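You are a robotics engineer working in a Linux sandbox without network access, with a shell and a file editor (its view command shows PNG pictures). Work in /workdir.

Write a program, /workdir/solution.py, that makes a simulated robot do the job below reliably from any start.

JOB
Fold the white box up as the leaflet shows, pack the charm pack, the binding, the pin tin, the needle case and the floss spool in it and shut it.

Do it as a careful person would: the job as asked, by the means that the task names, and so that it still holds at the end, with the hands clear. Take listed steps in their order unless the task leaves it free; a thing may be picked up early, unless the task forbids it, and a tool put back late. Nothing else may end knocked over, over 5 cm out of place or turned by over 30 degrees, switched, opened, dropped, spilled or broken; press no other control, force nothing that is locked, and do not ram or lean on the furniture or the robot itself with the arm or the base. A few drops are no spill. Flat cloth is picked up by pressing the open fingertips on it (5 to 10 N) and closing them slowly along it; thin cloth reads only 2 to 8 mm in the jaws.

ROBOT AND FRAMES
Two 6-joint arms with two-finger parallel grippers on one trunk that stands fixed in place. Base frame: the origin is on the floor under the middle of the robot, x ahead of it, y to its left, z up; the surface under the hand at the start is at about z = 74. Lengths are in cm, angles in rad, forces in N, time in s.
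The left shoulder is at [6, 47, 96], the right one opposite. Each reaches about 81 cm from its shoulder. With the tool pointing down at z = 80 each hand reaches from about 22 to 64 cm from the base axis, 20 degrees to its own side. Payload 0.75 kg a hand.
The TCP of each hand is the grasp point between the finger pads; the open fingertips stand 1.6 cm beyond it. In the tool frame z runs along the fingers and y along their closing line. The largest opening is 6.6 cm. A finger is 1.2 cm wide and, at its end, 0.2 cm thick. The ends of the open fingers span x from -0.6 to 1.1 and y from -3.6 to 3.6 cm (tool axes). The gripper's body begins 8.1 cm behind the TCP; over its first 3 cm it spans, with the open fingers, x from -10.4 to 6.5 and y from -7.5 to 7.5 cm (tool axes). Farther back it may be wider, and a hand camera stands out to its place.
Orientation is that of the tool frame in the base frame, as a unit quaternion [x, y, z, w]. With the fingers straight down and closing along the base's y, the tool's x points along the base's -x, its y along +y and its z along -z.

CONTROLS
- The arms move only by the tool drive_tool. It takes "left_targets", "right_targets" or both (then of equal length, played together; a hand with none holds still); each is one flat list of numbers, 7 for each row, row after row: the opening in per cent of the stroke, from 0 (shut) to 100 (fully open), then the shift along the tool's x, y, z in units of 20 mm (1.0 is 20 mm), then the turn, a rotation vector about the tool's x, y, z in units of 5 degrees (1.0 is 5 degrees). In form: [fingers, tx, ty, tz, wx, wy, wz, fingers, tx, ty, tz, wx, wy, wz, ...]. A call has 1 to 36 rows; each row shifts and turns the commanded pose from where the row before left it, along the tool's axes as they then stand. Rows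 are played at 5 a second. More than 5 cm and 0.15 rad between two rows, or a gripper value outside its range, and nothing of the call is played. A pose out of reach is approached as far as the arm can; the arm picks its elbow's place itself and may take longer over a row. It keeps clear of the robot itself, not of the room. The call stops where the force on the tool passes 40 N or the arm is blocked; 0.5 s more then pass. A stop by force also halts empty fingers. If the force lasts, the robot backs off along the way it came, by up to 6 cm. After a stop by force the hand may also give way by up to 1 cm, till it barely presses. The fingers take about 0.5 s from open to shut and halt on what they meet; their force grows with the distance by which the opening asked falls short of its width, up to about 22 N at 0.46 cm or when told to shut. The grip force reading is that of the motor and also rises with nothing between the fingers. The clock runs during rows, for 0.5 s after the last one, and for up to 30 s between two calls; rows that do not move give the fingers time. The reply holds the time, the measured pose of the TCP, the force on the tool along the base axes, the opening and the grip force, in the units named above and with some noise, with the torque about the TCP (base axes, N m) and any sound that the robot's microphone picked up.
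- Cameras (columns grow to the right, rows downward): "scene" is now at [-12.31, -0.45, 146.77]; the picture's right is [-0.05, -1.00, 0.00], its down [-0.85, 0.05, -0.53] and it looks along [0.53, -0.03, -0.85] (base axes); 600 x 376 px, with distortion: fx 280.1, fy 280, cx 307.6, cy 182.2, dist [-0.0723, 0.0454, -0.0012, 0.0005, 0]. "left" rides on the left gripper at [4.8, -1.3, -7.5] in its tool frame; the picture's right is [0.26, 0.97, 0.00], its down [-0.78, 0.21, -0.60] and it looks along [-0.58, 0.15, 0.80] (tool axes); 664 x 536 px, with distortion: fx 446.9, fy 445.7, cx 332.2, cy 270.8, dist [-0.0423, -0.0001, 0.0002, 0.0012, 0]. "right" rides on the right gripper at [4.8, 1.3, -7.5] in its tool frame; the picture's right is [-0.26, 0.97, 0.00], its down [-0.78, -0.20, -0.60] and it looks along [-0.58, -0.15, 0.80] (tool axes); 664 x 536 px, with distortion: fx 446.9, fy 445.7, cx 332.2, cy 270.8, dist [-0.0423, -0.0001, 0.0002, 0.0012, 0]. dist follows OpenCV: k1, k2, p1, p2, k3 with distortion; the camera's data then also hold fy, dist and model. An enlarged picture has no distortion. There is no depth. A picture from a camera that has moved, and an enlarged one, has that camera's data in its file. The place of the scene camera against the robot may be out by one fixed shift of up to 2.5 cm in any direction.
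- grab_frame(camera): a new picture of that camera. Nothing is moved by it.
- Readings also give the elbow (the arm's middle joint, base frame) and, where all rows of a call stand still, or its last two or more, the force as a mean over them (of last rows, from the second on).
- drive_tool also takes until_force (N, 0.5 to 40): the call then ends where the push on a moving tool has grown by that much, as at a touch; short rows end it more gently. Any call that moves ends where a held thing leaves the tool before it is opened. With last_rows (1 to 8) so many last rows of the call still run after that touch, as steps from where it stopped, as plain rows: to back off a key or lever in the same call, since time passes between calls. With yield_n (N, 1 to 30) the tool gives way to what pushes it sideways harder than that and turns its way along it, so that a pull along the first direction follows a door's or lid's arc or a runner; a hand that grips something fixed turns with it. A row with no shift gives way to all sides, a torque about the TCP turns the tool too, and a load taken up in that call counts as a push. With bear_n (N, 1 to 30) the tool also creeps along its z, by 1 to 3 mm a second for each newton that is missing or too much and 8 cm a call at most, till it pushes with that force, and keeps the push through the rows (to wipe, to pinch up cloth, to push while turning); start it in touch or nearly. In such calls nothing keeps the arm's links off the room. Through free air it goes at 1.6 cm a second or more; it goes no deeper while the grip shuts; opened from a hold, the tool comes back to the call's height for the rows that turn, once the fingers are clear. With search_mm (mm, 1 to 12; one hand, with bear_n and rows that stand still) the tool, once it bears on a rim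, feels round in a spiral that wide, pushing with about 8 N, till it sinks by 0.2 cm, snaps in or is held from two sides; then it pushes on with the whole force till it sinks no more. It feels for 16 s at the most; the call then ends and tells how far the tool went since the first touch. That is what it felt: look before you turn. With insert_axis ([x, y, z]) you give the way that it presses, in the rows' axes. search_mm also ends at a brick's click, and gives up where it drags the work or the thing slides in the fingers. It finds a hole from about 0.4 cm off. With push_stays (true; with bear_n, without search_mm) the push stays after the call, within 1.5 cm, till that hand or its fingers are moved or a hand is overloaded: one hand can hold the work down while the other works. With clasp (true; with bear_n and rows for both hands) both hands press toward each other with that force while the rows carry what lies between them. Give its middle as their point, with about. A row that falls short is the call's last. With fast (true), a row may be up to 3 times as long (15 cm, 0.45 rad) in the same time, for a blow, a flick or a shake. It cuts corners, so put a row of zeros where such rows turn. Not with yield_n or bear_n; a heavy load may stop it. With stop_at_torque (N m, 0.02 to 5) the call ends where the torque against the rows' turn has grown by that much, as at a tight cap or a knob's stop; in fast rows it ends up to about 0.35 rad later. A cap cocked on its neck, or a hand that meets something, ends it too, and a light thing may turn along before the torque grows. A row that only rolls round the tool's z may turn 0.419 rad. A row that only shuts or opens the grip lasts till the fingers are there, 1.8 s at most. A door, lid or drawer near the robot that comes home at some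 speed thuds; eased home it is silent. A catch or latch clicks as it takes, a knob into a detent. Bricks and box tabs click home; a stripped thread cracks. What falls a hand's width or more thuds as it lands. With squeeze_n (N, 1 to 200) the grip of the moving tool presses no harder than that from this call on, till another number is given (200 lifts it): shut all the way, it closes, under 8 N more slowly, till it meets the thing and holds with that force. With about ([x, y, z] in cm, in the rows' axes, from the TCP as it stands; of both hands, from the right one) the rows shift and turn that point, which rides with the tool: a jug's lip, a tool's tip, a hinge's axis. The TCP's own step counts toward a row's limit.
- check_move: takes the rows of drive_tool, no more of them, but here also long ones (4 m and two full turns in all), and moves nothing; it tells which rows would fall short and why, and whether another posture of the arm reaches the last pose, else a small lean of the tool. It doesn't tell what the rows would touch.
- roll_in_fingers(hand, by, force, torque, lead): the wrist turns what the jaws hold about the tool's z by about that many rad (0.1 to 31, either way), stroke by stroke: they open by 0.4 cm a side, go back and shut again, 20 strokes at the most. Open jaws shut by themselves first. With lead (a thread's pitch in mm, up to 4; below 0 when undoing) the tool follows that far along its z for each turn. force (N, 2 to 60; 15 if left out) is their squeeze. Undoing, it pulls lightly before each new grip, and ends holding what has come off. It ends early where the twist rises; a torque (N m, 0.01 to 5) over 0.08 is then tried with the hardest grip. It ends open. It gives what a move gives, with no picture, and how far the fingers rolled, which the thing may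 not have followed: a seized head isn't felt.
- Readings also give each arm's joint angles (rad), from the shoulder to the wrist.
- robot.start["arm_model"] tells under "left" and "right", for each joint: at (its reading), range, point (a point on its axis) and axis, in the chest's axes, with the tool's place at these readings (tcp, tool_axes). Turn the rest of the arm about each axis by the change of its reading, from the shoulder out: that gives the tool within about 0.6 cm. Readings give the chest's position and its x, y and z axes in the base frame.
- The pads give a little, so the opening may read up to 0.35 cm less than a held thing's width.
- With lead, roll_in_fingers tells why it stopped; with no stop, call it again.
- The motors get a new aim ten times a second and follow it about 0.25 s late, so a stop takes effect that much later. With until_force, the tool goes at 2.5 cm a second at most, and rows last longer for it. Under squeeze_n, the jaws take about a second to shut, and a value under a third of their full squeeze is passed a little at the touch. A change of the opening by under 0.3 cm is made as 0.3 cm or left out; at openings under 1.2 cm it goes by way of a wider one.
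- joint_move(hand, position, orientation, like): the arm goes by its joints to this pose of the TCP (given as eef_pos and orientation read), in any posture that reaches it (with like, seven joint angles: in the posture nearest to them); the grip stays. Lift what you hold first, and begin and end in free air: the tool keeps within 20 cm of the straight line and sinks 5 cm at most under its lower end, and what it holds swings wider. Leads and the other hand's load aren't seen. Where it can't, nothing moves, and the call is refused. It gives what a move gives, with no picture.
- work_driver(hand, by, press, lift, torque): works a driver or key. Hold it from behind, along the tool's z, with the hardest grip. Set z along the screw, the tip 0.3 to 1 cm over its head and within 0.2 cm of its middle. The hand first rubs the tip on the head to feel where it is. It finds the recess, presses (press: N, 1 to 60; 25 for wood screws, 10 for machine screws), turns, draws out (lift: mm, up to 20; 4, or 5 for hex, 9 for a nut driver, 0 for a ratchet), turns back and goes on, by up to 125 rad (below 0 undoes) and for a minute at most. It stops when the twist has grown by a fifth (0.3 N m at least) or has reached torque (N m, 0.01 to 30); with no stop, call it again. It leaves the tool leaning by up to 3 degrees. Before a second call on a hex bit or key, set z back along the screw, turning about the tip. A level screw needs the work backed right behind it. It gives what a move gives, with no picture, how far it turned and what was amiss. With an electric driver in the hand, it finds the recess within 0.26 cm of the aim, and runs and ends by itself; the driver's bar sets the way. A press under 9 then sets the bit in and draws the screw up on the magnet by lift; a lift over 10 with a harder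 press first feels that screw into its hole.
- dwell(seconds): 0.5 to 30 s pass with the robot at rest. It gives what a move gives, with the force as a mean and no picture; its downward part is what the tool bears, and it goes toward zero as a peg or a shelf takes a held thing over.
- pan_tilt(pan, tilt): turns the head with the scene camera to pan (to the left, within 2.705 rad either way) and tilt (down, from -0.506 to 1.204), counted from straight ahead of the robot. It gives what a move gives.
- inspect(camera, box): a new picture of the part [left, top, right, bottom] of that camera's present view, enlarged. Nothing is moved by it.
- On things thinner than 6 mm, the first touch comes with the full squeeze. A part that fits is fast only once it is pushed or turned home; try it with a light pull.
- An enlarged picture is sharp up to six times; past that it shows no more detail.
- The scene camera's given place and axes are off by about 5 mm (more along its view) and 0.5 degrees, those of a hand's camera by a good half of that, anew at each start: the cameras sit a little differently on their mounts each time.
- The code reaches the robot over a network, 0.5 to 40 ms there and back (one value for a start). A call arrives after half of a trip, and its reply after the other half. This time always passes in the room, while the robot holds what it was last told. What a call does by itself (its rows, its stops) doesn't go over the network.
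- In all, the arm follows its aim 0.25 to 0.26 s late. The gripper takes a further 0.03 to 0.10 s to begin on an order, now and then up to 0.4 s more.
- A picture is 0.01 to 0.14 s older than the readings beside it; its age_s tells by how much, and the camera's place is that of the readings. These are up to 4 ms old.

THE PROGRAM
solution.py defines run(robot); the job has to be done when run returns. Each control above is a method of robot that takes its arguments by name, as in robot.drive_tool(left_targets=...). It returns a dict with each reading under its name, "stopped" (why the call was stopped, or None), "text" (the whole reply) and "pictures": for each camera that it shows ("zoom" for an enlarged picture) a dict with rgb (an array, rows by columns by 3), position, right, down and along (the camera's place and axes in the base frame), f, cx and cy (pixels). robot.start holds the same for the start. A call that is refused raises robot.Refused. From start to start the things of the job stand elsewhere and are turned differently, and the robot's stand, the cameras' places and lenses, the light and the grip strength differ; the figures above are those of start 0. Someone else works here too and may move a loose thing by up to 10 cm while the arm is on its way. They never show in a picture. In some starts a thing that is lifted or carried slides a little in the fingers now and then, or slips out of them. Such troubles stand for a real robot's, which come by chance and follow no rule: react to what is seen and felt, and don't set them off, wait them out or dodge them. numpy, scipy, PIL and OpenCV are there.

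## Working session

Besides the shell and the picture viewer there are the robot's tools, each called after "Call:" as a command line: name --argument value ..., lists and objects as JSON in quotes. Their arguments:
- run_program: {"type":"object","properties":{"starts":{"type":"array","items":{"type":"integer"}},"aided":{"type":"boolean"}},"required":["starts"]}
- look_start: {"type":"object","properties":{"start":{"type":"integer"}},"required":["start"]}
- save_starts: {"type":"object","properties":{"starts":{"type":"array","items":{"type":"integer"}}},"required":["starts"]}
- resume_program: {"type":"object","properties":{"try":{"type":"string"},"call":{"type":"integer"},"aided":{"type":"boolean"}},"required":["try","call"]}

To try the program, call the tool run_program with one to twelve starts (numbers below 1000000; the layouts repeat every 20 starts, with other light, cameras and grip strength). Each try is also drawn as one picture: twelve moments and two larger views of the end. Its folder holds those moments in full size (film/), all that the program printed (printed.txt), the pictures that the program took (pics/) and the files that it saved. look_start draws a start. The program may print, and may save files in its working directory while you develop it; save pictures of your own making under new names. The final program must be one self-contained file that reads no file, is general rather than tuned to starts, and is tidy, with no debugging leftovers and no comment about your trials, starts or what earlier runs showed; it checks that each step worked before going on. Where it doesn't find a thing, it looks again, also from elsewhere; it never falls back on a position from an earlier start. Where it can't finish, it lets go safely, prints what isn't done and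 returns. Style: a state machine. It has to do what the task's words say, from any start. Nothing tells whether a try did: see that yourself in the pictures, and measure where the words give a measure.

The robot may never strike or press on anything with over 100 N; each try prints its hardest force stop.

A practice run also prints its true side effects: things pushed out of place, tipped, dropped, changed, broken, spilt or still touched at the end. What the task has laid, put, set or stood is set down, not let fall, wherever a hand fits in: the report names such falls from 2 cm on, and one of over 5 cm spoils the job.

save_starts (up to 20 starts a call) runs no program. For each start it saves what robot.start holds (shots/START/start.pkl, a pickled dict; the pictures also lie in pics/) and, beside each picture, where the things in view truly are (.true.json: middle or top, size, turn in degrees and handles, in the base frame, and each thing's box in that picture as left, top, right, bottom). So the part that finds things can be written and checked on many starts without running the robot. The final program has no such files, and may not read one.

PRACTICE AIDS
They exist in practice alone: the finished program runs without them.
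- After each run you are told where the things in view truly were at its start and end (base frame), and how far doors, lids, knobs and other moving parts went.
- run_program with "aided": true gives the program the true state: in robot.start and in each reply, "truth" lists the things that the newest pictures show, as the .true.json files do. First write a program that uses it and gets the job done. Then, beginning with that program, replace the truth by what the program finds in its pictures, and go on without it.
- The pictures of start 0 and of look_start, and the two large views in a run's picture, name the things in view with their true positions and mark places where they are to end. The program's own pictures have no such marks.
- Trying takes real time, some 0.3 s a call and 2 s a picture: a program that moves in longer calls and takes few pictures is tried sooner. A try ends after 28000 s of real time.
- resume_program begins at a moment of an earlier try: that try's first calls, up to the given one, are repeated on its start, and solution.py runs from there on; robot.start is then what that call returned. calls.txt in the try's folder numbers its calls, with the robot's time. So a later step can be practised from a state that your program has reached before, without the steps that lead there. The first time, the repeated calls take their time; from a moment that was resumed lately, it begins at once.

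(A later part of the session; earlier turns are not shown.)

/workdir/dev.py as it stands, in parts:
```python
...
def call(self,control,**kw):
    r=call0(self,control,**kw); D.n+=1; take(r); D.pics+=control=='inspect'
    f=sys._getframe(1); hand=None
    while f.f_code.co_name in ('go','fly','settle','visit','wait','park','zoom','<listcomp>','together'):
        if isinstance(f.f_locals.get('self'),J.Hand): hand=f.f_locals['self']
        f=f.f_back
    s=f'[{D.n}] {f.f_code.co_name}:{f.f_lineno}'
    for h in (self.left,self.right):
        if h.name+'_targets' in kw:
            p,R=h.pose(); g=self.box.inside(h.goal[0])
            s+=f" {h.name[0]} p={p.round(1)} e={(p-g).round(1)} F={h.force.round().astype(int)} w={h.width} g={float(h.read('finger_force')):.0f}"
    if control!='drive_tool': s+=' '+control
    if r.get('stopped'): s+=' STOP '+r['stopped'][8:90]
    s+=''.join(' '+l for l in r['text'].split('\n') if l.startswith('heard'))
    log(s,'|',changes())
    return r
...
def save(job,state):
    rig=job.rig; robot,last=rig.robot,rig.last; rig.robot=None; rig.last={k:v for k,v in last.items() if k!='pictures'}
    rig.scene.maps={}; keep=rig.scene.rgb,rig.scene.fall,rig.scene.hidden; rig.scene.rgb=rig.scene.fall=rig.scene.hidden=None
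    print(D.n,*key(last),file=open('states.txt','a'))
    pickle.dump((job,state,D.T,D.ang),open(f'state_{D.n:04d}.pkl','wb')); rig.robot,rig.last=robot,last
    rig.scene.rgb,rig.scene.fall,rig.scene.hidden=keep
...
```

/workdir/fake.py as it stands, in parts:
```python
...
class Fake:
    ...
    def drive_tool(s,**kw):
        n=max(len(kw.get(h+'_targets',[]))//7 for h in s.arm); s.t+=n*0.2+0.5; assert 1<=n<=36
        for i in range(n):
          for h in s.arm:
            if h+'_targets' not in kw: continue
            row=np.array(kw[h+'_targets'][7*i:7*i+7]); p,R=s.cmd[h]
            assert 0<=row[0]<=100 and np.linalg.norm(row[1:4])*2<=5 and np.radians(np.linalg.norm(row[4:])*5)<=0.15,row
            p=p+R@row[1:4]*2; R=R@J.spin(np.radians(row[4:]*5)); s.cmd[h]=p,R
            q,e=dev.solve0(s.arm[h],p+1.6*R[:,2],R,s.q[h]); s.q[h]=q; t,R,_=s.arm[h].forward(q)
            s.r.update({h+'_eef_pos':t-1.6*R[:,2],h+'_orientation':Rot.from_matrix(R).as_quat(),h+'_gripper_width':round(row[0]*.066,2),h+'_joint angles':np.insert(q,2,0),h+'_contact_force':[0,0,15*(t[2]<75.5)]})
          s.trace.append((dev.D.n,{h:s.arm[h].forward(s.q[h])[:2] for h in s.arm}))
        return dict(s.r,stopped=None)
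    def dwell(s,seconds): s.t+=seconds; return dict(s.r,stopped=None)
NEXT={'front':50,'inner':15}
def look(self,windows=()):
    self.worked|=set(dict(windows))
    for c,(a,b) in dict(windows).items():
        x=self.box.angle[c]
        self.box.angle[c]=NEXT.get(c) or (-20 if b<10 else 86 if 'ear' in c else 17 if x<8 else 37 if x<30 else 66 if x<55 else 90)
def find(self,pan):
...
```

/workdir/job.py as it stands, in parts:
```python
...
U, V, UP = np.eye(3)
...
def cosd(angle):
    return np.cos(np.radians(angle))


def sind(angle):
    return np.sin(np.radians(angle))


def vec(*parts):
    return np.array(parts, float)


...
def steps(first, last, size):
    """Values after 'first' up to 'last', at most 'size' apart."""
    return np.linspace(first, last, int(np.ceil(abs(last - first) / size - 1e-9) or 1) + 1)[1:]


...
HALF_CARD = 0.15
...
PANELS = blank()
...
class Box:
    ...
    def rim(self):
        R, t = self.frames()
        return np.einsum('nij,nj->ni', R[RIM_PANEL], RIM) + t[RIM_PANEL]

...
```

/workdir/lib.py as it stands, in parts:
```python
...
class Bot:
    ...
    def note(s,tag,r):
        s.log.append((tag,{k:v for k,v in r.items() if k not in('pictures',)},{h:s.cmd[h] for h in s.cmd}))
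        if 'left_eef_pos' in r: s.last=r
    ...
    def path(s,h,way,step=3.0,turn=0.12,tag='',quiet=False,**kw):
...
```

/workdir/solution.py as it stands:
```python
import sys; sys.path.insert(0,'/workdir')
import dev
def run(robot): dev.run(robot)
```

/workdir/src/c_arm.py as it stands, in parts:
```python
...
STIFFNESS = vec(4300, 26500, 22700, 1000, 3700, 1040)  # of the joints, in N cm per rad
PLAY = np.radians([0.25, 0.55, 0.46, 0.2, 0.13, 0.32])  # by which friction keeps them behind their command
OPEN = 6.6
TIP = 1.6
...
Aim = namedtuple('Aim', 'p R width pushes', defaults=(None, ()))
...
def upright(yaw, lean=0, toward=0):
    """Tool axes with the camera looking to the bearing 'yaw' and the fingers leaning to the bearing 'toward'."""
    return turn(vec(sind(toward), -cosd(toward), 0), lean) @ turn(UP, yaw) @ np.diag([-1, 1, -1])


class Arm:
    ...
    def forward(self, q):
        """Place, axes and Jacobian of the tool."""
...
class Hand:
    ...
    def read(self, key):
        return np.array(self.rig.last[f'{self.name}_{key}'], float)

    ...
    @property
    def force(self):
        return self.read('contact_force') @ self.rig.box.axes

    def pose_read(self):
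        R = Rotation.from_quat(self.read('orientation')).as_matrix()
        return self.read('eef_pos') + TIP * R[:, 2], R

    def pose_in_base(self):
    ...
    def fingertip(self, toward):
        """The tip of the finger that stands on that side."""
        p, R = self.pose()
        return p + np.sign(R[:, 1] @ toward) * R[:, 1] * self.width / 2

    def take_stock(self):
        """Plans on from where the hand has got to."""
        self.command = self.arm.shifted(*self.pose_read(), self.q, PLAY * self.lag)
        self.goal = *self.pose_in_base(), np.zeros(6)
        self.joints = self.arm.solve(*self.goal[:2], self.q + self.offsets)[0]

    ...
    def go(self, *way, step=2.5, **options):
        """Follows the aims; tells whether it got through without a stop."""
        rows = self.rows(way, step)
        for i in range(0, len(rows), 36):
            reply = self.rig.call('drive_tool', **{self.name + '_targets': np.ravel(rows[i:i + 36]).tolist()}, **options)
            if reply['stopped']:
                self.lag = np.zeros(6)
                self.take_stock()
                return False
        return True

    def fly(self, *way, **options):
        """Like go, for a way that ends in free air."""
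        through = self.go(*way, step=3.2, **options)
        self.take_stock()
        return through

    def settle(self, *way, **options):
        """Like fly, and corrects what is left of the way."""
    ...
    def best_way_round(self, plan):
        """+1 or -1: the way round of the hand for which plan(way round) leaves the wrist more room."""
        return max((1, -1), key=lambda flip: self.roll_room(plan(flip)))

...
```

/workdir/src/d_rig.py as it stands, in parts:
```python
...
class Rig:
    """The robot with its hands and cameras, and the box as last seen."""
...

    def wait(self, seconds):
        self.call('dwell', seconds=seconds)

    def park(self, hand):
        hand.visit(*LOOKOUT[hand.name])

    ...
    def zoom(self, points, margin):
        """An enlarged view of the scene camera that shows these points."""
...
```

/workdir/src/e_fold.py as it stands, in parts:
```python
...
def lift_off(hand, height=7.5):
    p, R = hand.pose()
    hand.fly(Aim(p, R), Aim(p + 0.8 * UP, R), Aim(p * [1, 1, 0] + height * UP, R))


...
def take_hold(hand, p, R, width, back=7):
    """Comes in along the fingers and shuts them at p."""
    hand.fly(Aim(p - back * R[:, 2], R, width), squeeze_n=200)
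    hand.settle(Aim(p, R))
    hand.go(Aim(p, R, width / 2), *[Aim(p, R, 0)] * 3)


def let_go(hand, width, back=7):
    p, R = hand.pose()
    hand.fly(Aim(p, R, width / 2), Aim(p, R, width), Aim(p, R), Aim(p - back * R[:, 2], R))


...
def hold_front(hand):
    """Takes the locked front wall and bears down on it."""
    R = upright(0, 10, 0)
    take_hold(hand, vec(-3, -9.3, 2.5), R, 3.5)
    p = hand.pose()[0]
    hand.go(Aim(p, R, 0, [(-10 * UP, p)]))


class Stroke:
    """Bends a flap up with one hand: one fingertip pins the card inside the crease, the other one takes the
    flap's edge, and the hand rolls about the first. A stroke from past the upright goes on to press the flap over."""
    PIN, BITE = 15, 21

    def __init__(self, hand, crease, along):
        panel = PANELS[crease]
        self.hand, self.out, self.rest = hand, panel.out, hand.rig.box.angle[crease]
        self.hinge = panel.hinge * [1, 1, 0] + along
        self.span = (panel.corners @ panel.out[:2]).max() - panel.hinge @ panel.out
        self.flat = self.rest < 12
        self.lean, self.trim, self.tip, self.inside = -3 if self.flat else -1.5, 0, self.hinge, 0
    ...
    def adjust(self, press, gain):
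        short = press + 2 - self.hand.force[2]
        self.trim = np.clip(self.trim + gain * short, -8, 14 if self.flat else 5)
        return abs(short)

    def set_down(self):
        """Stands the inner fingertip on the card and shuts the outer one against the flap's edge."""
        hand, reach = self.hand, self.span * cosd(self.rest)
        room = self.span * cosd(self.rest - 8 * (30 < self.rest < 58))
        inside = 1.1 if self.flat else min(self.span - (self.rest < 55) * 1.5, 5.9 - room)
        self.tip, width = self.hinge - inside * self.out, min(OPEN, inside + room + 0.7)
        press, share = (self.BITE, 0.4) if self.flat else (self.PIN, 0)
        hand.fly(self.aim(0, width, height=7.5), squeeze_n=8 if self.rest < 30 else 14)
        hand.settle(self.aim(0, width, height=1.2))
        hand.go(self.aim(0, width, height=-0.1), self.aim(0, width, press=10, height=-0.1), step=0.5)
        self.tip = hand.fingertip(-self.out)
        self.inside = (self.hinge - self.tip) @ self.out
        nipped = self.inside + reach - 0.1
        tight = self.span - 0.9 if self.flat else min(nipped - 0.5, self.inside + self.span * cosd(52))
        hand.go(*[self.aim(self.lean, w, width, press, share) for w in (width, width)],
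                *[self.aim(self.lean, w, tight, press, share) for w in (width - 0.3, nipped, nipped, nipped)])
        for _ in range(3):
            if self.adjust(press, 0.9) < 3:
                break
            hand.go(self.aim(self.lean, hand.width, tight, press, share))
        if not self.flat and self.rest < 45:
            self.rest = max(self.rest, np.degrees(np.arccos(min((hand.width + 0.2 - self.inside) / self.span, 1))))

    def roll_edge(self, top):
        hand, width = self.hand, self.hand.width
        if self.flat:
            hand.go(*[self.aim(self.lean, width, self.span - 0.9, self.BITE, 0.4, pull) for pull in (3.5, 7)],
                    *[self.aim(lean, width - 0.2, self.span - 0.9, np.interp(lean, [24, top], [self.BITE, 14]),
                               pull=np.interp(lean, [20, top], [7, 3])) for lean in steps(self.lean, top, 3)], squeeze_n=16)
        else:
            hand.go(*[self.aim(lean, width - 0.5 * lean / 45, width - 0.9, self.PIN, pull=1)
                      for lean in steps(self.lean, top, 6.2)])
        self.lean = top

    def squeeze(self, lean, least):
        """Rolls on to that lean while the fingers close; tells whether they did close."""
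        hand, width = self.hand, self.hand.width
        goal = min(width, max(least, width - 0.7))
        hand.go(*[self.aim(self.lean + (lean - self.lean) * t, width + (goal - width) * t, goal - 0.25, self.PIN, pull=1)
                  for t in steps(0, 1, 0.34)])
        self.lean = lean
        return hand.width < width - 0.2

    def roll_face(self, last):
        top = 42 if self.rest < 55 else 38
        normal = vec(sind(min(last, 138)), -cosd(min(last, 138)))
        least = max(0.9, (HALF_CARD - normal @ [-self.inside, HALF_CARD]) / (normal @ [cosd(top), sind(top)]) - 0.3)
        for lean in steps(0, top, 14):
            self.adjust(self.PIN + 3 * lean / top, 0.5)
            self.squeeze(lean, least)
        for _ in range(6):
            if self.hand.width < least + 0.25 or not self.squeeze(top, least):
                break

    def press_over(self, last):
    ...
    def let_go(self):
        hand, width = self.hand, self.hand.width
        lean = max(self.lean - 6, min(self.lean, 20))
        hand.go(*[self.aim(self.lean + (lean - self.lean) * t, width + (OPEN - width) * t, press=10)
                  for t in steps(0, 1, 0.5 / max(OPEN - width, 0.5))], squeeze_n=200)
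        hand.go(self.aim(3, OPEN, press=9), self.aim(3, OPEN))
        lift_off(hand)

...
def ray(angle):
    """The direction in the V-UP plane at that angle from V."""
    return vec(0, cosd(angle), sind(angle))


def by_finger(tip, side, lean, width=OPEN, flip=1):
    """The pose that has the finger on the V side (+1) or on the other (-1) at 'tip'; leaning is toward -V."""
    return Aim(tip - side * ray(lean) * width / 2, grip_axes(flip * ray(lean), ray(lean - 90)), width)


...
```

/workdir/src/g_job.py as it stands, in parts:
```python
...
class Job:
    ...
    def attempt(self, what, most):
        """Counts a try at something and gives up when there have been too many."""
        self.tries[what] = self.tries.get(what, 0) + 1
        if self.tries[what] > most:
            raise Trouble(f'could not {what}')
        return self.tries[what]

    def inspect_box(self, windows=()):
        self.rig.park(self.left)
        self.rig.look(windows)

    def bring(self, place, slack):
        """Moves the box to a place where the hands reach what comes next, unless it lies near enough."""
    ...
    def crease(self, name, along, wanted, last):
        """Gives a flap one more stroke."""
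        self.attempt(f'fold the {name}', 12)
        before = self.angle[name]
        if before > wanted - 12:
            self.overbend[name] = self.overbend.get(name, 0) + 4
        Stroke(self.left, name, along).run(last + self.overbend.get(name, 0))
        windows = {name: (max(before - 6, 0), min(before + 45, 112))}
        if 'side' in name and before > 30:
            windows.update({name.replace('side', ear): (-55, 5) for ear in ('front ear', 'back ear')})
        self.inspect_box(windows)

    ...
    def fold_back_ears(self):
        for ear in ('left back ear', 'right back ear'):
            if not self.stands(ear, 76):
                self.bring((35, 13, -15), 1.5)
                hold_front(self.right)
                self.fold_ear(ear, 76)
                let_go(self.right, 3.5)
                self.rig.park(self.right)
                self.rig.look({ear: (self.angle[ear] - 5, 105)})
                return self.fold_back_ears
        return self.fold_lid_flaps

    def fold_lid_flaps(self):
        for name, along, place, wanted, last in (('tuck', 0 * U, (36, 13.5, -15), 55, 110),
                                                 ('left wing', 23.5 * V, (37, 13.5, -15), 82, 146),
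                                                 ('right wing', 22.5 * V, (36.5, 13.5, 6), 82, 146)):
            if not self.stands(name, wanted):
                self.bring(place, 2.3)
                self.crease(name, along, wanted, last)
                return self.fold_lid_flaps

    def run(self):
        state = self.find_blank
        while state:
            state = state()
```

```bash
cd /workdir && python3 -c "
from PIL import Image
import glob
ims=[Image.open(f'runs/002_start0/pics/{n}_zoom.png') for n in ('005','006','007','008','011')]
print([i.size for i in ims])
W=Image.new('RGB',(1800,1200))
for k,i in enumerate(ims): W.paste(i.resize((600,int(600*i.size[1]/i.size[0]))),((k%3)*600,(k//3)*500))
W.save('v/a.png')
"; cat runs/059_start0/printed.txt | cut -c1-220; cat runs/058_start0/printed.txt | cut -c1-220; cat runs/057_start0/solution.py; cat runs/057_start0/printed.txt | cut -c1-220
```

```text
[(600, 377), (600, 377), (600, 377), (600, 377), (664, 536)]
box [33.7 13.8] -6.5 Fw=90 Wt=80 Iw=99 Bw=84 LF=90 LB=89 RB=89 Lid=67 Tk=67 LW=101
[ 0.  -9.3  9.7] [0.1 8.6 4.4] [-4.  1.  6.] 6.6 R [ -0.  -10.    2.5] [-3. -5.  2.] Bw 84 Lid=72 LW=101
[ 0.  -9.6  8.7] [0.2 8.6 4.2] [-5.  2.  6.] 6.6 R [ -0.  -10.    2.5] [-2. -6.  2.] Bw 85 Bw=85 Lid=74
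[ 0.  -9.7  7.8] [0.2 8.5 4. ] [-4.  2.  6.] 6.6 R [ -0.  -10.    2.5] [-2. -4.  2.] Bw 85 Lid=76
[ 0.  -9.8  7. ] [0.2 8.5 3.8] [-5.  1.  6.] 6.6 R [ -0.  -10.    2.5] [-2. -4.  3.] Bw 85 Lid=79
[ 0.  -9.9  6.5] [0.2 8.5 3.6] [-5.  0.  6.] 6.6 R [ -0.  -10.    2.5] [-1. -4.  1.] Bw 85 Lid=80
[ 0.  -9.9  5.9] [0.3 8.5 3.6] [-3.  0.  5.] 6.6 R [ 0.1 -8.9  7.8] [ -5. -11.   2.] Bw 86 Bw=86 Lid=81 Tk=68
[ 0.  -9.5  5.6] [0.4 8.5 3.6] [-4.  0.  4.] 6.6 R [ 0.2 -8.7  7.7] [ -5. -13.   2.] Bw 86 Tk=76
[ 0.  -9.3  5.3] [0.4 8.6 3.6] [-4.  2.  5.] 6.6 R [ 0.4 -8.4  7.8] [ -5. -13.   3.] Bw 86 box[0.2 0.2 0.1] yaw-0 tilt0 Tk=79
[ 0.  -9.3  5.4] [0.5 8.7 3.5] [-4.  2.  5.] 6.6 R [ 0.5 -8.3  7.7] [ -5. -15.   4.] Bw 86 box[0.3 0.4 0.1] yaw-0 tilt0 
[ 0.  -9.3  5.4] [0.5 8.7 3.6] [-3.  4.  6.] 6.6 R [ 0.6 -8.1  7.8] [ -6. -18.   4.] Bw 86 box[0.2 0.5 0.1] yaw-0 tilt0 
[ 0.  -9.3  5.4] [0.6 8.9 3.6] [-5.  4.  6.] 6.57 R [ 0.8 -8.   7.7] [ -6. -19.   6.] Bw 86 box[0.3 0.6 0.1] yaw-0 tilt0 
[ 0.  -9.3  5.3] [0.6 9.  3.6] [-4.  7.  6.] 6.57 R [ 1.  -7.9  7.7] [ -5. -21.   5.] Bw 86 box[0.4 0.8 0.1] yaw-0 tilt0 
[ 0.  -9.1  5.6] [0.7 9.1 3.6] [-3.  7.  7.] 6.57 R [ 1.3 -7.8  7.6] [ -7. -24.   6.] Bw 85 box[0.4 0.9 0.1] yaw-0 tilt0 Fw=90 Bw=85 Tk=80
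[ 0.  -9.1  5.3] [0.7 9.2 3.6] [-3.  8.  8.] 6.57 R [ 1.5 -7.6  7.6] [ -6. -24.   7.] Bw 86 box[0.5 1.1 0.1] yaw-0 tilt0 Bw=86 Tk=82
[ 0.  -9.   5.3] [0.8 9.3 3.6] [-5.  9.  9.] 6.57 R [ 1.7 -7.5  7.4] [ -6. -26.   6.] Bw 86 box[0.6 1.2 0.1] yaw-0 tilt0 Tk=84
[ 0.  -8.2  4.1] [0.8 9.2 3.5] [-4.  6.  5.] 6.6 R [ 1.  -6.6  7.4] [ -5. -17.   3.] Bw 84 box[0.7 1.6 0.6] yaw1 tilt3 Fw=90 Bw=84 Lid=86 Tk=92
MARK 783
[ 0.  -8.3  3.8] [0.8 9.2 3.4] [-4.  7.  7.] 6.6 R [ 0.9 -6.6  7.1] [ -5. -16.   4.] Bw 84 box[0.7 1.7 0.8] yaw1 tilt4 Lid=88 Tk=90
MARK 787
right off [0.5 8.6 3.3] [-2.  2.  3.] 6.6 R [ 0.4 -7.5 12. ] [ 2.  0. -5.] Bw 87 box[0.6 1.1 0.1] yaw2 tilt0 Bw=87
7.5 [0.5 8.6 3.3] [-2.  1.  4.] 6.6 R [ 0.2 -7.3  7.5] [1. 1. 4.] Bw 87 box[0.6 1.1 0.1] yaw2 tilt0 
6.5 [0.5 8.6 3.3] [-2. -0.  4.] 6.6 R [ 0.1 -7.3  6.6] [0. 1. 3.] Bw 87 box[0.6 1.1 0.1] yaw2 tilt0 
5.5 [0.5 8.6 3.3] [-2.  2.  3.] 6.6 R [ 0.1 -7.3  5.6] [-0. -2.  5.] Bw 87 box[0.6 1.1 0.1] yaw2 tilt0 Lid=91 Tk=88
5.0 [0.5 8.7 3.3] [-2.  3.  3.] 6.6 R [ 0.2 -7.2  5.6] [-0. -4.  8.] Bw 87 box[0.6 1.2 0.1] yaw1 tilt0 
4.6 [0.6 8.7 3.3] [-1.  3.  4.] 6.6 R [ 0.2 -7.1  5.6] [-3. -6. 13.] Bw 88 box[0.7 1.3 0.1] yaw2 tilt0 Fw=91 Bw=88
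left off [ 0.1 14.5  9.3] [ 3. -1. -5.] 6.6 R [ 0.2 -7.   5.6] [-2. -7. 10.] Bw 87 box[0.7 1.3 0.1] yaw1 tilt0 Bw=87
MARK 811
5.2 [ 0.1 14.6  9.3] [ 2. -1. -6.] 6.6 R [ 0.2 -7.1  5.6] [ 0. -1. -0.] Bw 88 box[0.7 1.3 0.2] yaw1 tilt1 Fw=90 Bw=88
5.8 [ 0.1 14.6  9.3] [ 3. -0. -5.] 6.6 R [ 0.  -7.3  5.6] [ 0.  2. -5.] Bw 88 box[0.7 1.2 0.1] yaw1 tilt0 
6.6 [ 0.1 14.6  9.3] [ 3. -1. -6.] 6.6 R [ 0.1 -7.3  6.1] [-0.  0. -5.] Bw 88 box[0.7 1.2 0.1] yaw1 tilt0 
8 [ 0.1 14.5  9.3] [ 3. -1. -6.] 6.6 R [ 0.1 -7.4  7.6] [ 1.  1. -6.] Bw 88 box[0.7 1.2 0.1] yaw1 tilt0 
11 [ 0.1 14.6  9.4] [ 3. -1. -5.] 6.6 R [ 0.2 -7.3 10.5] [ 1. -1. -6.] Bw 88 box[0.7 1.2 0.1] yaw1 tilt0 
later [ 0.2 14.6  9.5] [ 2. -1. -4.] 6.6 R [ 0.2 -7.1 11.1] [ 2.  4. -4.] Bw 88 box[0.7 1.2 0.1] yaw1 tilt0 
box [33.6 14.2] -6.3 Tk=67 Lid=58 RW=89 LW=101 Wt=80 Iw=99 Fw=90 Rs=89 LF=90 Ls=89
rest [ 0.4 20.2 27.1] [ 7. -4.  1.] 6.6 R [ -9.  -30.3  15.1] [-1.  2. -0.] Bw 53 Lid=54 Ls=89 Bw=53
box [33.6 14.2] -6.1 Tk=67 Lid=54 RW=89 LW=101 Wt=80 Iw=99 Fw=90 Rs=89 LF=90 Ls=89 Bw=53
MARK 709
2.2977069805938415
[711] stop r p=[  0.  -10.6   2.6] e=[0.   0.02 0.07] [-0.1  0.1  0. ] F=[-4 -8  4] w=0.0 g=17.2 | 
120 [ 0.2 12.1  6.5] [-4.  2. -1.] 6.6 R [  0.  -10.4   2.6] [-3. -6.  4.] Bw 62 box[ 0.  -0.4  0.1] yaw-0 tilt0 Lid=55 Bw=62 LB=87 RB=87
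135 [ 0.3 10.5  6.2] [-7.  6.  7.] 6.6 R [  0.  -10.4   2.5] [-3. -7.  3.] Bw 71 box[ 0.1 -0.4  0.1] yaw-0 tilt0 Lid=58 Bw=71 LB=94 RB=95
145 [0.4 9.2 5.9] [-6.  4. 10.] 6.6 R [  0.  -10.4   2.5] [-2. -6.  3.] Bw 79 box[ 0.1 -0.4  0.1] yaw-0 tilt0 Bw=79 LB=100 RB=104
152 [0.4 8.5 5.5] [-6.  3.  8.] 6.6 R [  0.  -10.4   2.5] [-2. -5.  2.] Bw 83 box[ 0.1 -0.4  0.1] yaw-0 tilt0 Lid=61 Bw=83 LB=89 RB=106
157 [0.4 8.3 4.9] [-4.  1.  5.] 6.6 R [  0.  -10.4   2.5] [-3. -5.  4.] Bw 84 box[ 0.1 -0.4  0.1] yaw-0 tilt0 Lid=67 Bw=84 RB=89
MARK 728
import sys; sys.path.insert(0,'/workdir')
from fold import *
def run(robot):
    b=Rig(robot,resume=703); L,R=b.L,b.R; b.look(55,(0,15,0)); b.rebox()
    def show(t):
        b.look(45,(0,3,5)); print(t,L.pose()[0].round(1),L.F.round(),L.w,'R',R.pose()[0].round(1),R.F.round(),'Bw',bw(b),b.truth())
    f=pick(b,L,(0,32.6,0),V)
    p,Q=L.pose(); L.fly([(p+[0,8,4],Q,6.6),(p+[0,18,2],Q,6.6)]); show('rest'); b.rebox()
    Q=frame(U,[0,sind(30),-cosd(30)])
    if Q[1,0]>0: Q=Q@rot('z',180)
    print(roll_margin(b,R,[((0,-9.3,2.3),Q)]))
    p=np.array([0,-10.6,2.5])
    R.fly((p+[0,-2,7],Q,0)); R.settle((p,Q,0),'stop')
    def P(t,off=0):
        a=np.interp(t,[103,130,150,165],[51,76,87,90])
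        return front_at(lid_at(a,t-a,4.5,-0.35-off),42,f)
    p,Ql,w=P(103,1); L.fly((p+[0,4,4],Ql,w)); L.settle((p,Ql,w))
    for a,c in ((103,120),(120,135),(135,145),(145,152),(152,157)):
        L.go([P(t) for t in np.linspace(a,c,5)[1:]]); show(c)
    print('MARK',b.n)
box [33.6 14.2] -6.3 Tk=67 Lid=58 RW=89 LW=101 Wt=80 Iw=99 Fw=90 Rs=89 LF=90 Ls=89 RB=87
rest [ 0.5 16.1 21.3] [ 6. -5.  2.] 6.57 R [ -9.  -30.3  15.1] [-1.  2. -0.] Bw 20 box[-0.   0.3  2.1] yaw0 tilt11 Tk=88 Lid=70 Ls=89 RB=86 LB=87 Bw=20
box [33.6 14.5] -5.9 Tk=88 Lid=70 RW=89 LW=101 Wt=80 Iw=99 Fw=90 Rs=89 LF=90 Ls=89 RB=86 LB=87 Bw=20
2.30472367729333
[711] stop r p=[  0.1 -10.5   2.6] e=[0.1  0.11 0.06] [-0.1 -0.1  0. ] F=[-5 -8  4] w=0.0 g=17.3 | box[0.  0.  2.1] yaw-0 tilt12 
   STOP stopped in row 2 (left hand): the force on the tool passed its limit at 42 N (the readings
   STOP stopped in row 1 (left hand): the force on the tool passed its limit at 46 N (the readings
   STOP stopped in row 5 (left hand): the force on the tool passed its limit at 43 N (the readings
120 [ 2.  16.6  7.7] [1. 2. 4.] 6.6 R [  2.7 -12.6   1.8] [1. 0. 1.] Bw -1 box[ 2.7 -3.5  3. ] yaw3 tilt17 Tk=105 Lid=50 Bw=-1
   STOP stopped in row 4 (left hand): the force on the tool passed its limit at 48 N (the readings
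135 [ 2.4 15.5  7.6] [2. 1. 2.] 6.6 R [  4.3 -13.9   1.4] [ 0. -4.  0.] Bw -1 box[ 3.9 -4.6  2.9] yaw6 tilt16 Lid=50
   STOP stopped in row 4 (left hand): the force on the tool passed its limit at 46 N (the readings
145 [ 2.8 14.8  7.4] [2. 0. 1.] 6.6 R [  5.6 -14.9   1.2] [3. 0. 1.] Bw -1 box[ 4.9 -5.5  2.8] yaw7 tilt16 Tk=102
   STOP stopped in row 4 (left hand): the force on the tool passed its limit at 47 N (the readings
152 [ 3.1 13.8  7.2] [ 3.  1. -0.] 6.6 R [  7.2 -16.2   0.9] [ 3. -0.  1.] Bw -1 box[ 6.1 -6.7  2.6] yaw9 tilt15 Tk=101 Lid=48
   STOP stopped in row 5 (left hand): the force on the tool passed its limit at 46 N (the readings
157 [ 3.4 12.9  6.9] [1. 2. 3.] 6.6 R [  8.3 -17.2   0.8] [3. 3. 0.] Bw -1 box[ 6.9 -7.5  2.5] yaw10 tilt14 Tk=109 Lid=47
MARK 730
```

View /workdir/v/a.png

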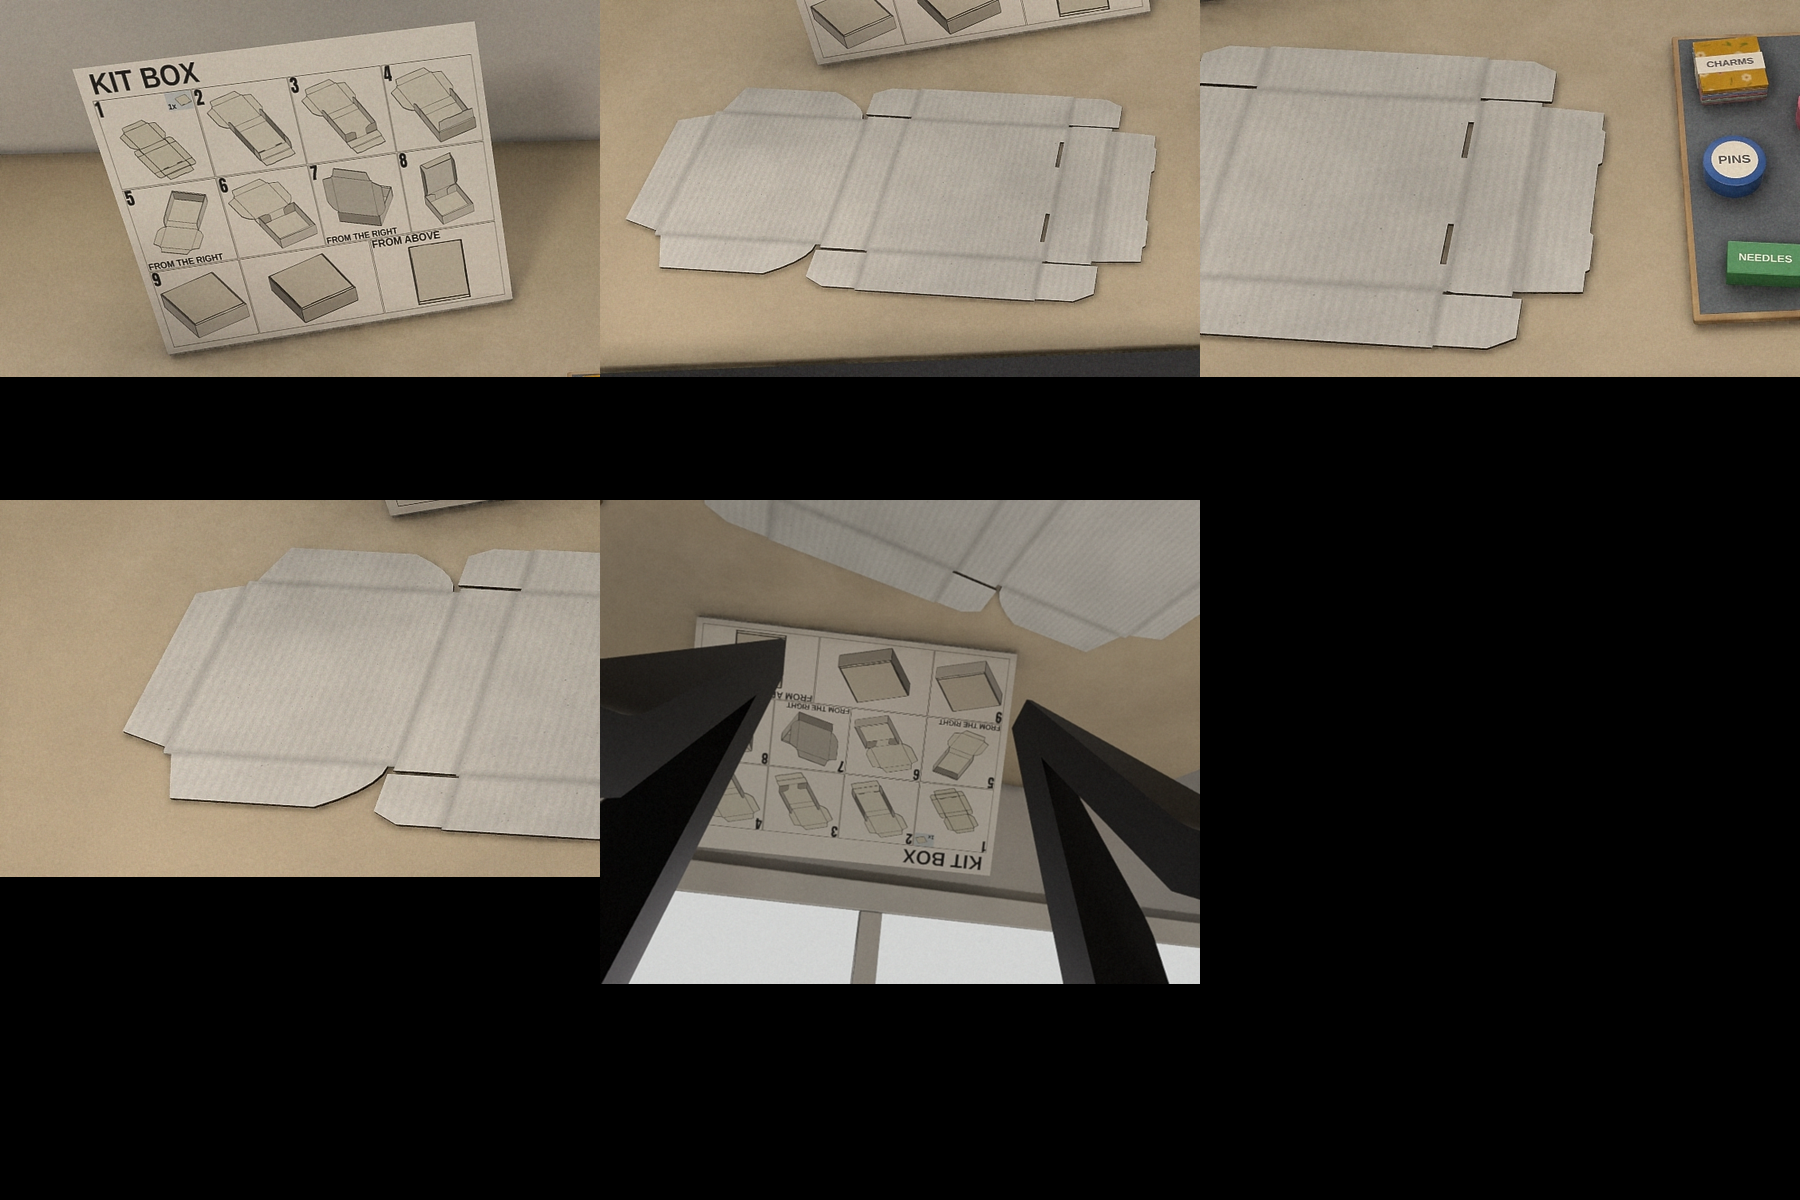

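```bash
cd /workdir && git init -q . 2>/dev/null; cp -r src src_072 && python3 - <<'EOF'
import re
def sub(f,a,b):
    s=open(f).read(); assert a in s,(f,a); open(f,'w').write(s.replace(a,b,1))
# 1. force estimate
sub('src/c_arm.py','''    def force(self):
        return self.read('contact_force') @ self.rig.box.axes
''','''    def force(self):
        """The force on the fingertips, reckoned mainly from the joints that have little friction."""
        force, (_, R, jacobian) = self.read('contact_force'), self.arm.forward(self.q)
        torques = jacobian.T @ np.r_[force, 100 * self.read('moment') - np.cross(TIP * R[:, 2], force)]
        friction = STIFFNESS * PLAY + 10
        return np.linalg.lstsq(jacobian[:3].T / friction[:, None], torques / friction, rcond=None)[0] @ self.rig.box.axes
''')
sub('src/c_arm.py','''        rows = self.rows(way, step)
        for i in range(0, len(rows), 36):
            reply = self.rig.call('drive_tool', **{self.name + '_targets': np.ravel(rows[i:i + 36]).tolist()}, **options)
            if reply['stopped']:
                self.lag = np.zeros(6)
                self.take_stock()
                return False
        return True
''','''        return self.rig.drive({self: way}, step, **options)
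''')
sub('src/d_rig.py','''    def wait(self, seconds):''','''    def drive(self, ways, step=2.5, **options):
        """Moves the hands along their ways together; tells whether they got through without a stop."""
        rows = {hand: hand.rows(way, step) for hand, way in ways.items()}
        count = max(map(len, rows.values()))
        for own in rows.values():
            own += [(own[-1][0], 0, 0, 0, 0, 0, 0)] * (count - len(own))
        for i in range(0, count, 36):
            targets = {hand.name + '_targets': np.ravel(own[i:i + 36]).tolist() for hand, own in rows.items()}
            if self.call('drive_tool', **targets, **options)['stopped']:
                for hand in ways:
                    hand.lag = np.zeros(6)
                    hand.take_stock()
                return False
        return True

    def wait(self, seconds):''')
sub('dev.py',"'together')","'drive')")
f='src/e_fold.py'
sub(f,"PIN, BITE = 15, 21","PIN, BITE = 17, 21")
sub(f,"self.trim = np.clip(self.trim + gain * short, -8, 14 if self.flat else 5)","self.trim = np.clip(self.trim + gain * short, -5, 8 if self.flat else 5)")
sub(f,"squeeze_n=8 if self.rest < 30 else 14)","squeeze_n=8 if self.rest < 30 else 10 if self.rest < 45 else 14)")
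sub(f,'''            hand.go(*[self.aim(self.lean, width, self.span - 0.9, self.BITE, 0.4, pull) for pull in (3.5, 7)],
                    *[self.aim(lean, width - 0.2, self.span - 0.9, np.interp(lean, [24, top], [self.BITE, 14]),
''','''            bite, self.trim = self.BITE + self.trim, 0
            hand.go(*[self.aim(self.lean, width, self.span - 0.9, bite, 0.4, pull) for pull in (3.5, 7)],
                    *[self.aim(lean, width - 0.2, self.span - 0.9, np.interp(lean, [10, 24, top], [bite, self.BITE, 14]),
''')
sub(f,'''        least = max(0.9, (HALF_CARD - normal @ [-self.inside, HALF_CARD]) / (normal @ [cosd(top), sind(top)]) - 0.3)
        for lean in steps(0, top, 14):
            self.adjust(self.PIN + 3 * lean / top, 0.5)
            self.squeeze(lean, least)
        for _ in range(6):
            if self.hand.width < least + 0.25 or not self.squeeze(top, least):
                break
''','''        on_face = (HALF_CARD - normal @ [-self.inside, HALF_CARD]) / (normal @ [cosd(top), sind(top)]) - 0.3
        least = max(0.9, on_face, self.inside * cosd(top) + self.span * cosd(last - top) + HALF_CARD)
        for lean in steps(0, top, 14):
            self.adjust(self.PIN + 3 * lean / top, 0.5)
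            self.squeeze(lean, least, 10 if self.rest < 45 and lean < 35 else 14)
        for _ in range(6):
            if self.hand.width < least + 0.25 or not self.squeeze(top, least, 14):
                break
''')
sub(f,"def squeeze(self, lean, least):","def squeeze(self, lean, least, force):")
sub(f,"                  for t in steps(0, 1, 0.34)])","                  for t in steps(0, 1, 0.34)], squeeze_n=force)")
sub(f,'''        hand, width = self.hand, self.hand.width
        lean = max(self.lean - 6''','''        hand, width, self.trim = self.hand, self.hand.width, 0
        lean = max(self.lean - 6''')
sub('src/g_job.py',"min(before + 45, 112))}","before + 45 if before < 28 else 112)}")
EOF
git rm -q --cached -r . 2>/dev/null; rm -rf .git
mv src/g_job.py src/h_job.py
cat > src/f_lid.py <<'EOF'


# ---------------------------------------------------------------- working the lid

LID = 18.14  # from the lid's hinge to the ridge, where the tuck begins


def on_lid(slope, distance, off=HALF_CARD, back=None):
    """A point outside the lid when that points at the angle 'slope' and the back wall at the angle 'back'."""
    if back is None:
        back = np.interp(slope, [0, 20, 70, 118, 165], [0, 12, 42, 66, 85])
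    return PANELS['back'].hinge + 4.8 * ray(back) + distance * ray(slope) + off * ray(slope - 90)


def on_tuck(slope, tuck, distance, off=HALF_CARD, back=None):
    return on_lid(slope, LID, 0, back) + distance * ray(slope + tuck) + off * ray(slope + tuck - 90)


def astride(rear, front, flip):
    """The pose that has one fingertip at each of these points."""
    lean = np.degrees(np.arctan2(*(rear - front)[:0:-1]))
    return by_finger(rear, 1, lean, np.linalg.norm(rear - front), flip)


def lift_lid(hand):
    """Takes the tuck by its faces and bends the lid up so far that it stays off the table."""
    angle = hand.rig.box.angle
    first, tuck = angle['back'] + angle['lid'], angle['tuck']

    def aim(slope, flip):
        return by_finger(on_tuck(slope, tuck, 2, 0), 1, slope + tuck - 90, 0, flip)

    flip = hand.best_way_round(lambda flip: [aim(slope, flip) for slope in (0, 25, 50)])
    take_hold(hand, *aim(first, flip)[:2], 3.5)
    hand.go(*[aim(slope, flip) for slope in steps(first, 55, 4)])
    hand.rig.wait(3)
    hand.go(*[aim(slope, flip) for slope in steps(55, 22, 4)])
    let_go(hand, 4, back=6)


def swing_lid(hand, holder):
    """Hooks a finger under the lid's end and swings the lid over the tray and back, which sets its two creases.
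    'holder' lets go of the front wall on the way."""
    angle = hand.rig.box.angle
    first, tuck = angle['back'] + angle['lid'], angle['tuck']

    def hooked(slope, flip, gap=0):
        tip = on_lid(slope, LID, HALF_CARD + gap) - 2.5 * ray(max(slope, 55))
        return by_finger(tip, 1, np.interp(slope, [70, 115], [-35, tuck / 2 - 65]), OPEN, flip)

    def caged(slope, flip):
        return astride(on_lid(slope, LID - 2.3), on_tuck(slope, tuck, 2.3), flip)

    flip = hand.best_way_round(lambda flip: [hooked(20, flip), hooked(70, flip), caged(115, flip), caged(165, flip)])
    start = hooked(max(first - 4, 12), flip, 0.5)
    hand.fly(start._replace(p=start.p - 7 * start.R[:, 2] + 2 * V), start._replace(p=start.p + 2 * V), squeeze_n=200)
    hand.settle(start)
    hand.go(*[hooked(slope, flip) for slope in steps(first, 112, 4)], caged(114, flip))
    let_go(holder, 3.5, back=5)
    hand.rig.park(holder)
    hand.go(*[caged(slope, flip) for slope in steps(114, 165, 3)])
    hand.rig.wait(15)
    hand.go(*[caged(slope, flip) for slope in steps(165, 114, 4)], hooked(108, flip), hooked(96, flip))
    let_go(hand, OPEN, back=6)


def shut_lid(left, right, bend):
    """The left hand lays the lid over and then backs the box; the right one takes the ridge between its
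    fingertips, bends the tuck to the angle 'bend', leads it in behind the front wall and presses the lid home."""
    rig, angle = left.rig, left.rig.box.angle
    back, first, tuck = angle['back'], angle['back'] + angle['lid'], angle['tuck']
    behind, held = upright(90, 45, -90), 163
    flip = right.best_way_round(lambda flip: [by_finger(vec(0, -9, 6), 1, lean, 0, flip) for lean in (10, 40)])

    def on_top(slope, gap=0):
        p = on_lid(slope, 4.5, 0.35 + gap, np.interp(slope, [first, 150, 165], [back, 85, 88]))
        return Aim(p, behind, OPEN, [(np.interp(slope, [first, 165], [0, 8]) * ray(slope + 90), p)])

    def caged(slope, bent, push=0, shift=0):
        front = on_tuck(slope, bent, 2.8, back=87) + shift * V
        pose = astride(on_lid(slope, LID - 2.3, back=87) + shift * V, front, flip)
        return pose._replace(pushes=[(push * ray(slope + 180), front), (-2 * UP, pose.p)])

    def backing(push=0, shift=0):
        p = vec(0, 10.35 + shift, 3.7)
        return Aim(p, behind, OPEN, [(push * ray(held + 10), p)])

    stop = by_finger(vec(0, -10.1, 3), 1, 42, 0, flip)
    right.fly(stop._replace(p=stop.p + vec(0, -3, 6)), squeeze_n=200)
    right.settle(stop)
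    start = on_top(first, 1.2)
    left.fly(start._replace(p=start.p + vec(0, 12, 20)), start._replace(p=start.p + vec(0, 6, 2)), squeeze_n=200)
    left.settle(start)
    left.go(*[on_top(slope) for slope in steps(first, 160, 3)])
    rig.note('over')
    above = caged(held, tuck)
    right.fly(stop._replace(p=stop.p + vec(0, -4, 2)), Aim(above.p + vec(0, -8, 5), above.R, above.width),
              Aim(above.p + vec(0, 1, 5), above.R))
    right.settle(above._replace(pushes=()))
    rig.note('caged')
    p = left.pose()[0]
    left.fly(Aim(p + vec(0, 1, 1.5), behind), Aim(vec(0, 12.5, 7.5), behind), backing(shift=1.5))
    left.settle(backing())
    rig.note('backed')
    push, bent = 0, tuck
    for _ in range(8):
        rig.drive({left: [backing(push)] * 2, right: [caged(held, bent, push)] * 2})
        gap = left.pose()[0][1] - right.fingertip(-V)[1]
        short = gap - (backing().p - on_tuck(held, bend, 2.8, back=87))[1]
        rig.note(f'push {push:.1f} bent {bent:.0f} short {short:.2f}')
        if short < 0.15:
            break
        bent = min(bent + 12, bend)
        push = min(push + np.clip(6 * short, 1.5, 4.5), 26)
    way = steps(held, 170, 1)
    rig.drive({left: [backing(push)] * len(way), right: [caged(slope, bent, push) for slope in way]})
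    rig.note('lowered')
    way = steps(1, 0, 0.25)
    rig.drive({left: [backing(push * t) for t in way], right: [caged(170, 85 + (bent - 85) * t, push * t) for t in way]})
    rig.note('relaxed')
    tip, lean, width = right.fingertip(V), np.degrees(np.arcsin(abs(right.pose()[1][2, 1]))), right.width
    right.go(*[by_finger(tip, 1, lean + (8 - lean) * t, width + (OPEN - width) * t, flip) for t in steps(0, 1, 0.2)])
    home = tip * [1, 1, 0] + vec(0, -0.3, 5.1)
    right.go(*[by_finger(tip + (home - tip) * t, 1, 8, OPEN, flip)._replace(pushes=[(-12 * t * UP, home)])
               for t in steps(0, 1, 0.12)])
    rig.note('pressed')
    rig.wait(15)
    left.fly(backing(shift=3), Aim(vec(0, 15, 12), behind))
    lift_off(right, 12)
EOF
python3 - <<'EOF'
f='/workdir/src/h_job.py'
s=open(f).read()
s=s.replace('''                return self.fold_lid_flaps

    def run(self):''','''                return self.fold_lid_flaps
        return self.raise_back

    def raise_back(self):
        self.attempt('raise the back wall', 5)
        slope = self.angle['back'] + self.angle['lid']
        if slope < 12:
            self.bring((34, 12.5, -8), 1.2)
        hold_front(self.right)
        if slope < 12:
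            lift_lid(self.left)
            self.inspect_box({'lid': (0, 25), 'back': (0, 25)})
        if self.angle['back'] + self.angle['lid'] < 12:
            let_go(self.right, 3.5)
            self.rig.park(self.right)
            return self.raise_back
        swing_lid(self.left, self.right)
        self.inspect_box({'lid': (35, 70), 'back': (38, 65)})
        return self.shut

    def shut(self):
        shut_lid(self.left, self.right, 100)
        self.rig.park(self.right)
        self.rig.park(self.left)
        self.rig.wait(20)
        self.rig.zoom(self.rig.box.rim(), 3)

    def run(self):''')
open(f,'w').write(s)
f='/workdir/fake.py'
s=open(f).read()
s=s.replace("NEXT={'front':50,'inner':15}","NEXT={'front':50,'inner':15}\nJ.Rig.zoom=lambda *a:None")
s=s.replace("self.box.angle[c]=NEXT.get(c) or","self.box.angle[c]=NEXT.get(c) or ((a+b)/2 if c in ('back','lid') else 0) or")
s=s.replace("h+'_contact_force':[0,0,15*(t[2]<75.5)]","h+'_contact_force':[0,0,15*(t[2]<75.5)],h+'_moment':[0,0,0]")
open(f,'w').write(s)
EOF
python3 build.py && time python3 fake.py
```

```text
None 606 [0. 0. 0.] 
sim time 1125.300000000003
real	0m10.089s
user	0m9.612s
sys	0m0.237s
```

```bash
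cd /workdir && cat > solution.py <<'EOF'
import sys; sys.path.insert(0,'/workdir')
import dev
def run(robot): dev.run(robot,first='raise_back')
EOF
```

```text
(no output)
```

Call:
resume_program --try "runs/073_start1" --call 603 --aided true

```text
start 1: the program ran to its end; ended at 1139 s after 38 calls; force stops 2, the hardest at 40 N; side effects: none; picture: runs/074_start1/film.png
truly, at the start (base frame, cm): white box middle [42.2, 22.7, 74.1], turned -7.0 degrees; charm pack middle [52.3, -8.2, 75.7], turned -91.0 degrees; white box inside top [42.3, 22.9, 74.3], turned -7.0 degrees; binding middle [46.7, -15.3, 75.9], turned -95.0 degrees; pin tin middle [42.4, -6.9, 75.7], turned -95.0 degrees; needle case middle [33.3, -7.7, 75.6], turned -101.0 degrees; floss spool middle [37.2, -15.0, 76.0], turned -95.0 degrees; kit box parts board middle [43.0, -11.0, 74.4], turned -95.0 degrees; white box left front ear middle [29.3, 11.9, 74.1], turned to -0.0 degrees (shut 90.0, open 0.0); white box left side middle [30.8, 24.1, 74.1], turned to 0.0 degrees (shut 90.0, open 0.0); white box front wall middle [40.8, 10.7, 74.1], turned to -0.0 degrees (shut 90.0, open 0.0); white box wall top middle [40.5, 8.0, 74.1], turned to -0.0 degrees (shut 90.0, open 0.0); white box inner wall middle [40.2, 5.3, 74.1], turned to 0.0 degrees (shut 90.0, open 0.0); white box left back ear middle [32.2, 36.0, 74.1], turned to 0.0 degrees (shut 90.0, open 0.0); white box right front ear middle [52.3, 9.2, 74.1], turned to -0.0 degrees (shut 90.0, open 0.0); white box right side middle [53.7, 21.3, 74.1], turned to 0.0 degrees (shut 90.0, open 0.0)
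truly, at the end (base frame, cm): white box middle [32.3, -8.1, 78.6], turned -10.0 degrees; charm pack middle [52.3, -8.2, 75.7], turned -91.0 degrees; white box inside top [32.3, -7.9, 78.7], turned -10.0 degrees; white box wall top middle [31.3, -14.1, 87.3], turned to 80.4 degrees (shut 90.0, open 0.0); white box inner wall middle [31.1, -14.8, 85.1], turned to 98.7 degrees (shut 90.0, open 0.0); white box front wall middle [31.0, -15.5, 85.3], turned to 89.5 degrees (shut 90.0, open 0.0); white box left side middle [23.4, -5.5, 80.8], turned to 89.7 degrees (shut 90.0, open 0.0); white box right side middle [41.5, -8.6, 80.8], turned to 89.8 degrees (shut 90.0, open 0.0); white box left back ear middle [27.5, 2.4, 76.3], turned to 84.8 degrees (shut 90.0, open 0.0); white box right back ear middle [40.3, 0.2, 76.3], turned to 84.8 degrees (shut 90.0, open 0.0); white box back wall middle [34.1, 2.7, 74.3], turned to 31.7 degrees (shut 90.0, open 0.0); kit box parts board middle [43.0, -11.0, 74.4], turned -95.0 degrees; white box lid flap middle [37.3, 21.1, 84.2], turned to 72.4 degrees (shut 90.0, open 0.0); white box left lid wing middle [27.6, 14.1, 80.2], turned to 99.3 degrees (shut 90.0, open 0.0); white box lid middle [35.9, 13.2, 78.4], turned to 21.3 degrees (shut 90.0, open 0.0); white box right lid wing middle [44.3, 11.2, 80.2], turned to 93.8 degrees (shut 90.0, open 0.0)
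truly, parts that move: white box left front ear turns from 90 (shut) to 0 (open) degrees: -0 at the start, -0 to 89.9 on the way, 89.6 at the end; white box left side turns from 90 (shut) to 0 (open) degrees: 0 at the start, 0 to 90.2 on the way, 89.7 at the end; white box front wall turns from 90 (shut) to 0 (open) degrees: -0 at the start, -0 to 90.4 on the way, 89.5 at the end; white box wall top turns from 90 (shut) to 0 (open) degrees: -0 at the start, -0 to 80.9 on the way, 80.4 at the end; white box inner wall turns from 90 (shut) to 0 (open) degrees: 0 at the start, 0 to 99.7 on the way, 98.7 at the end; white box left back ear turns from 90 (shut) to 0 (open) degrees: 0 at the start, -24.2 to 145.6 on the way, 84.8 at the end; white box right front ear turns from 90 (shut) to 0 (open) degrees: -0 at the start, -0 to -0 on the way, -0 at the end; white box right side turns from 90 (shut) to 0 (open) degrees: 0 at the start, 0 to 90.2 on the way, 89.8 at the end
resumed (np.float64(0.0020000000000000018), -73, '073_start1', 603)
FAILED Trouble('the box is not to be seen')
raise_back 641 [32.3 -8.1 -9.8] LF=90 Ls=90 Fw=90 Wt=80 Iw=99 LB=85 RF=90 Rs=90 Bw=32 LW=99 Lid=54 RB=85 RW=94 Tk=72
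```

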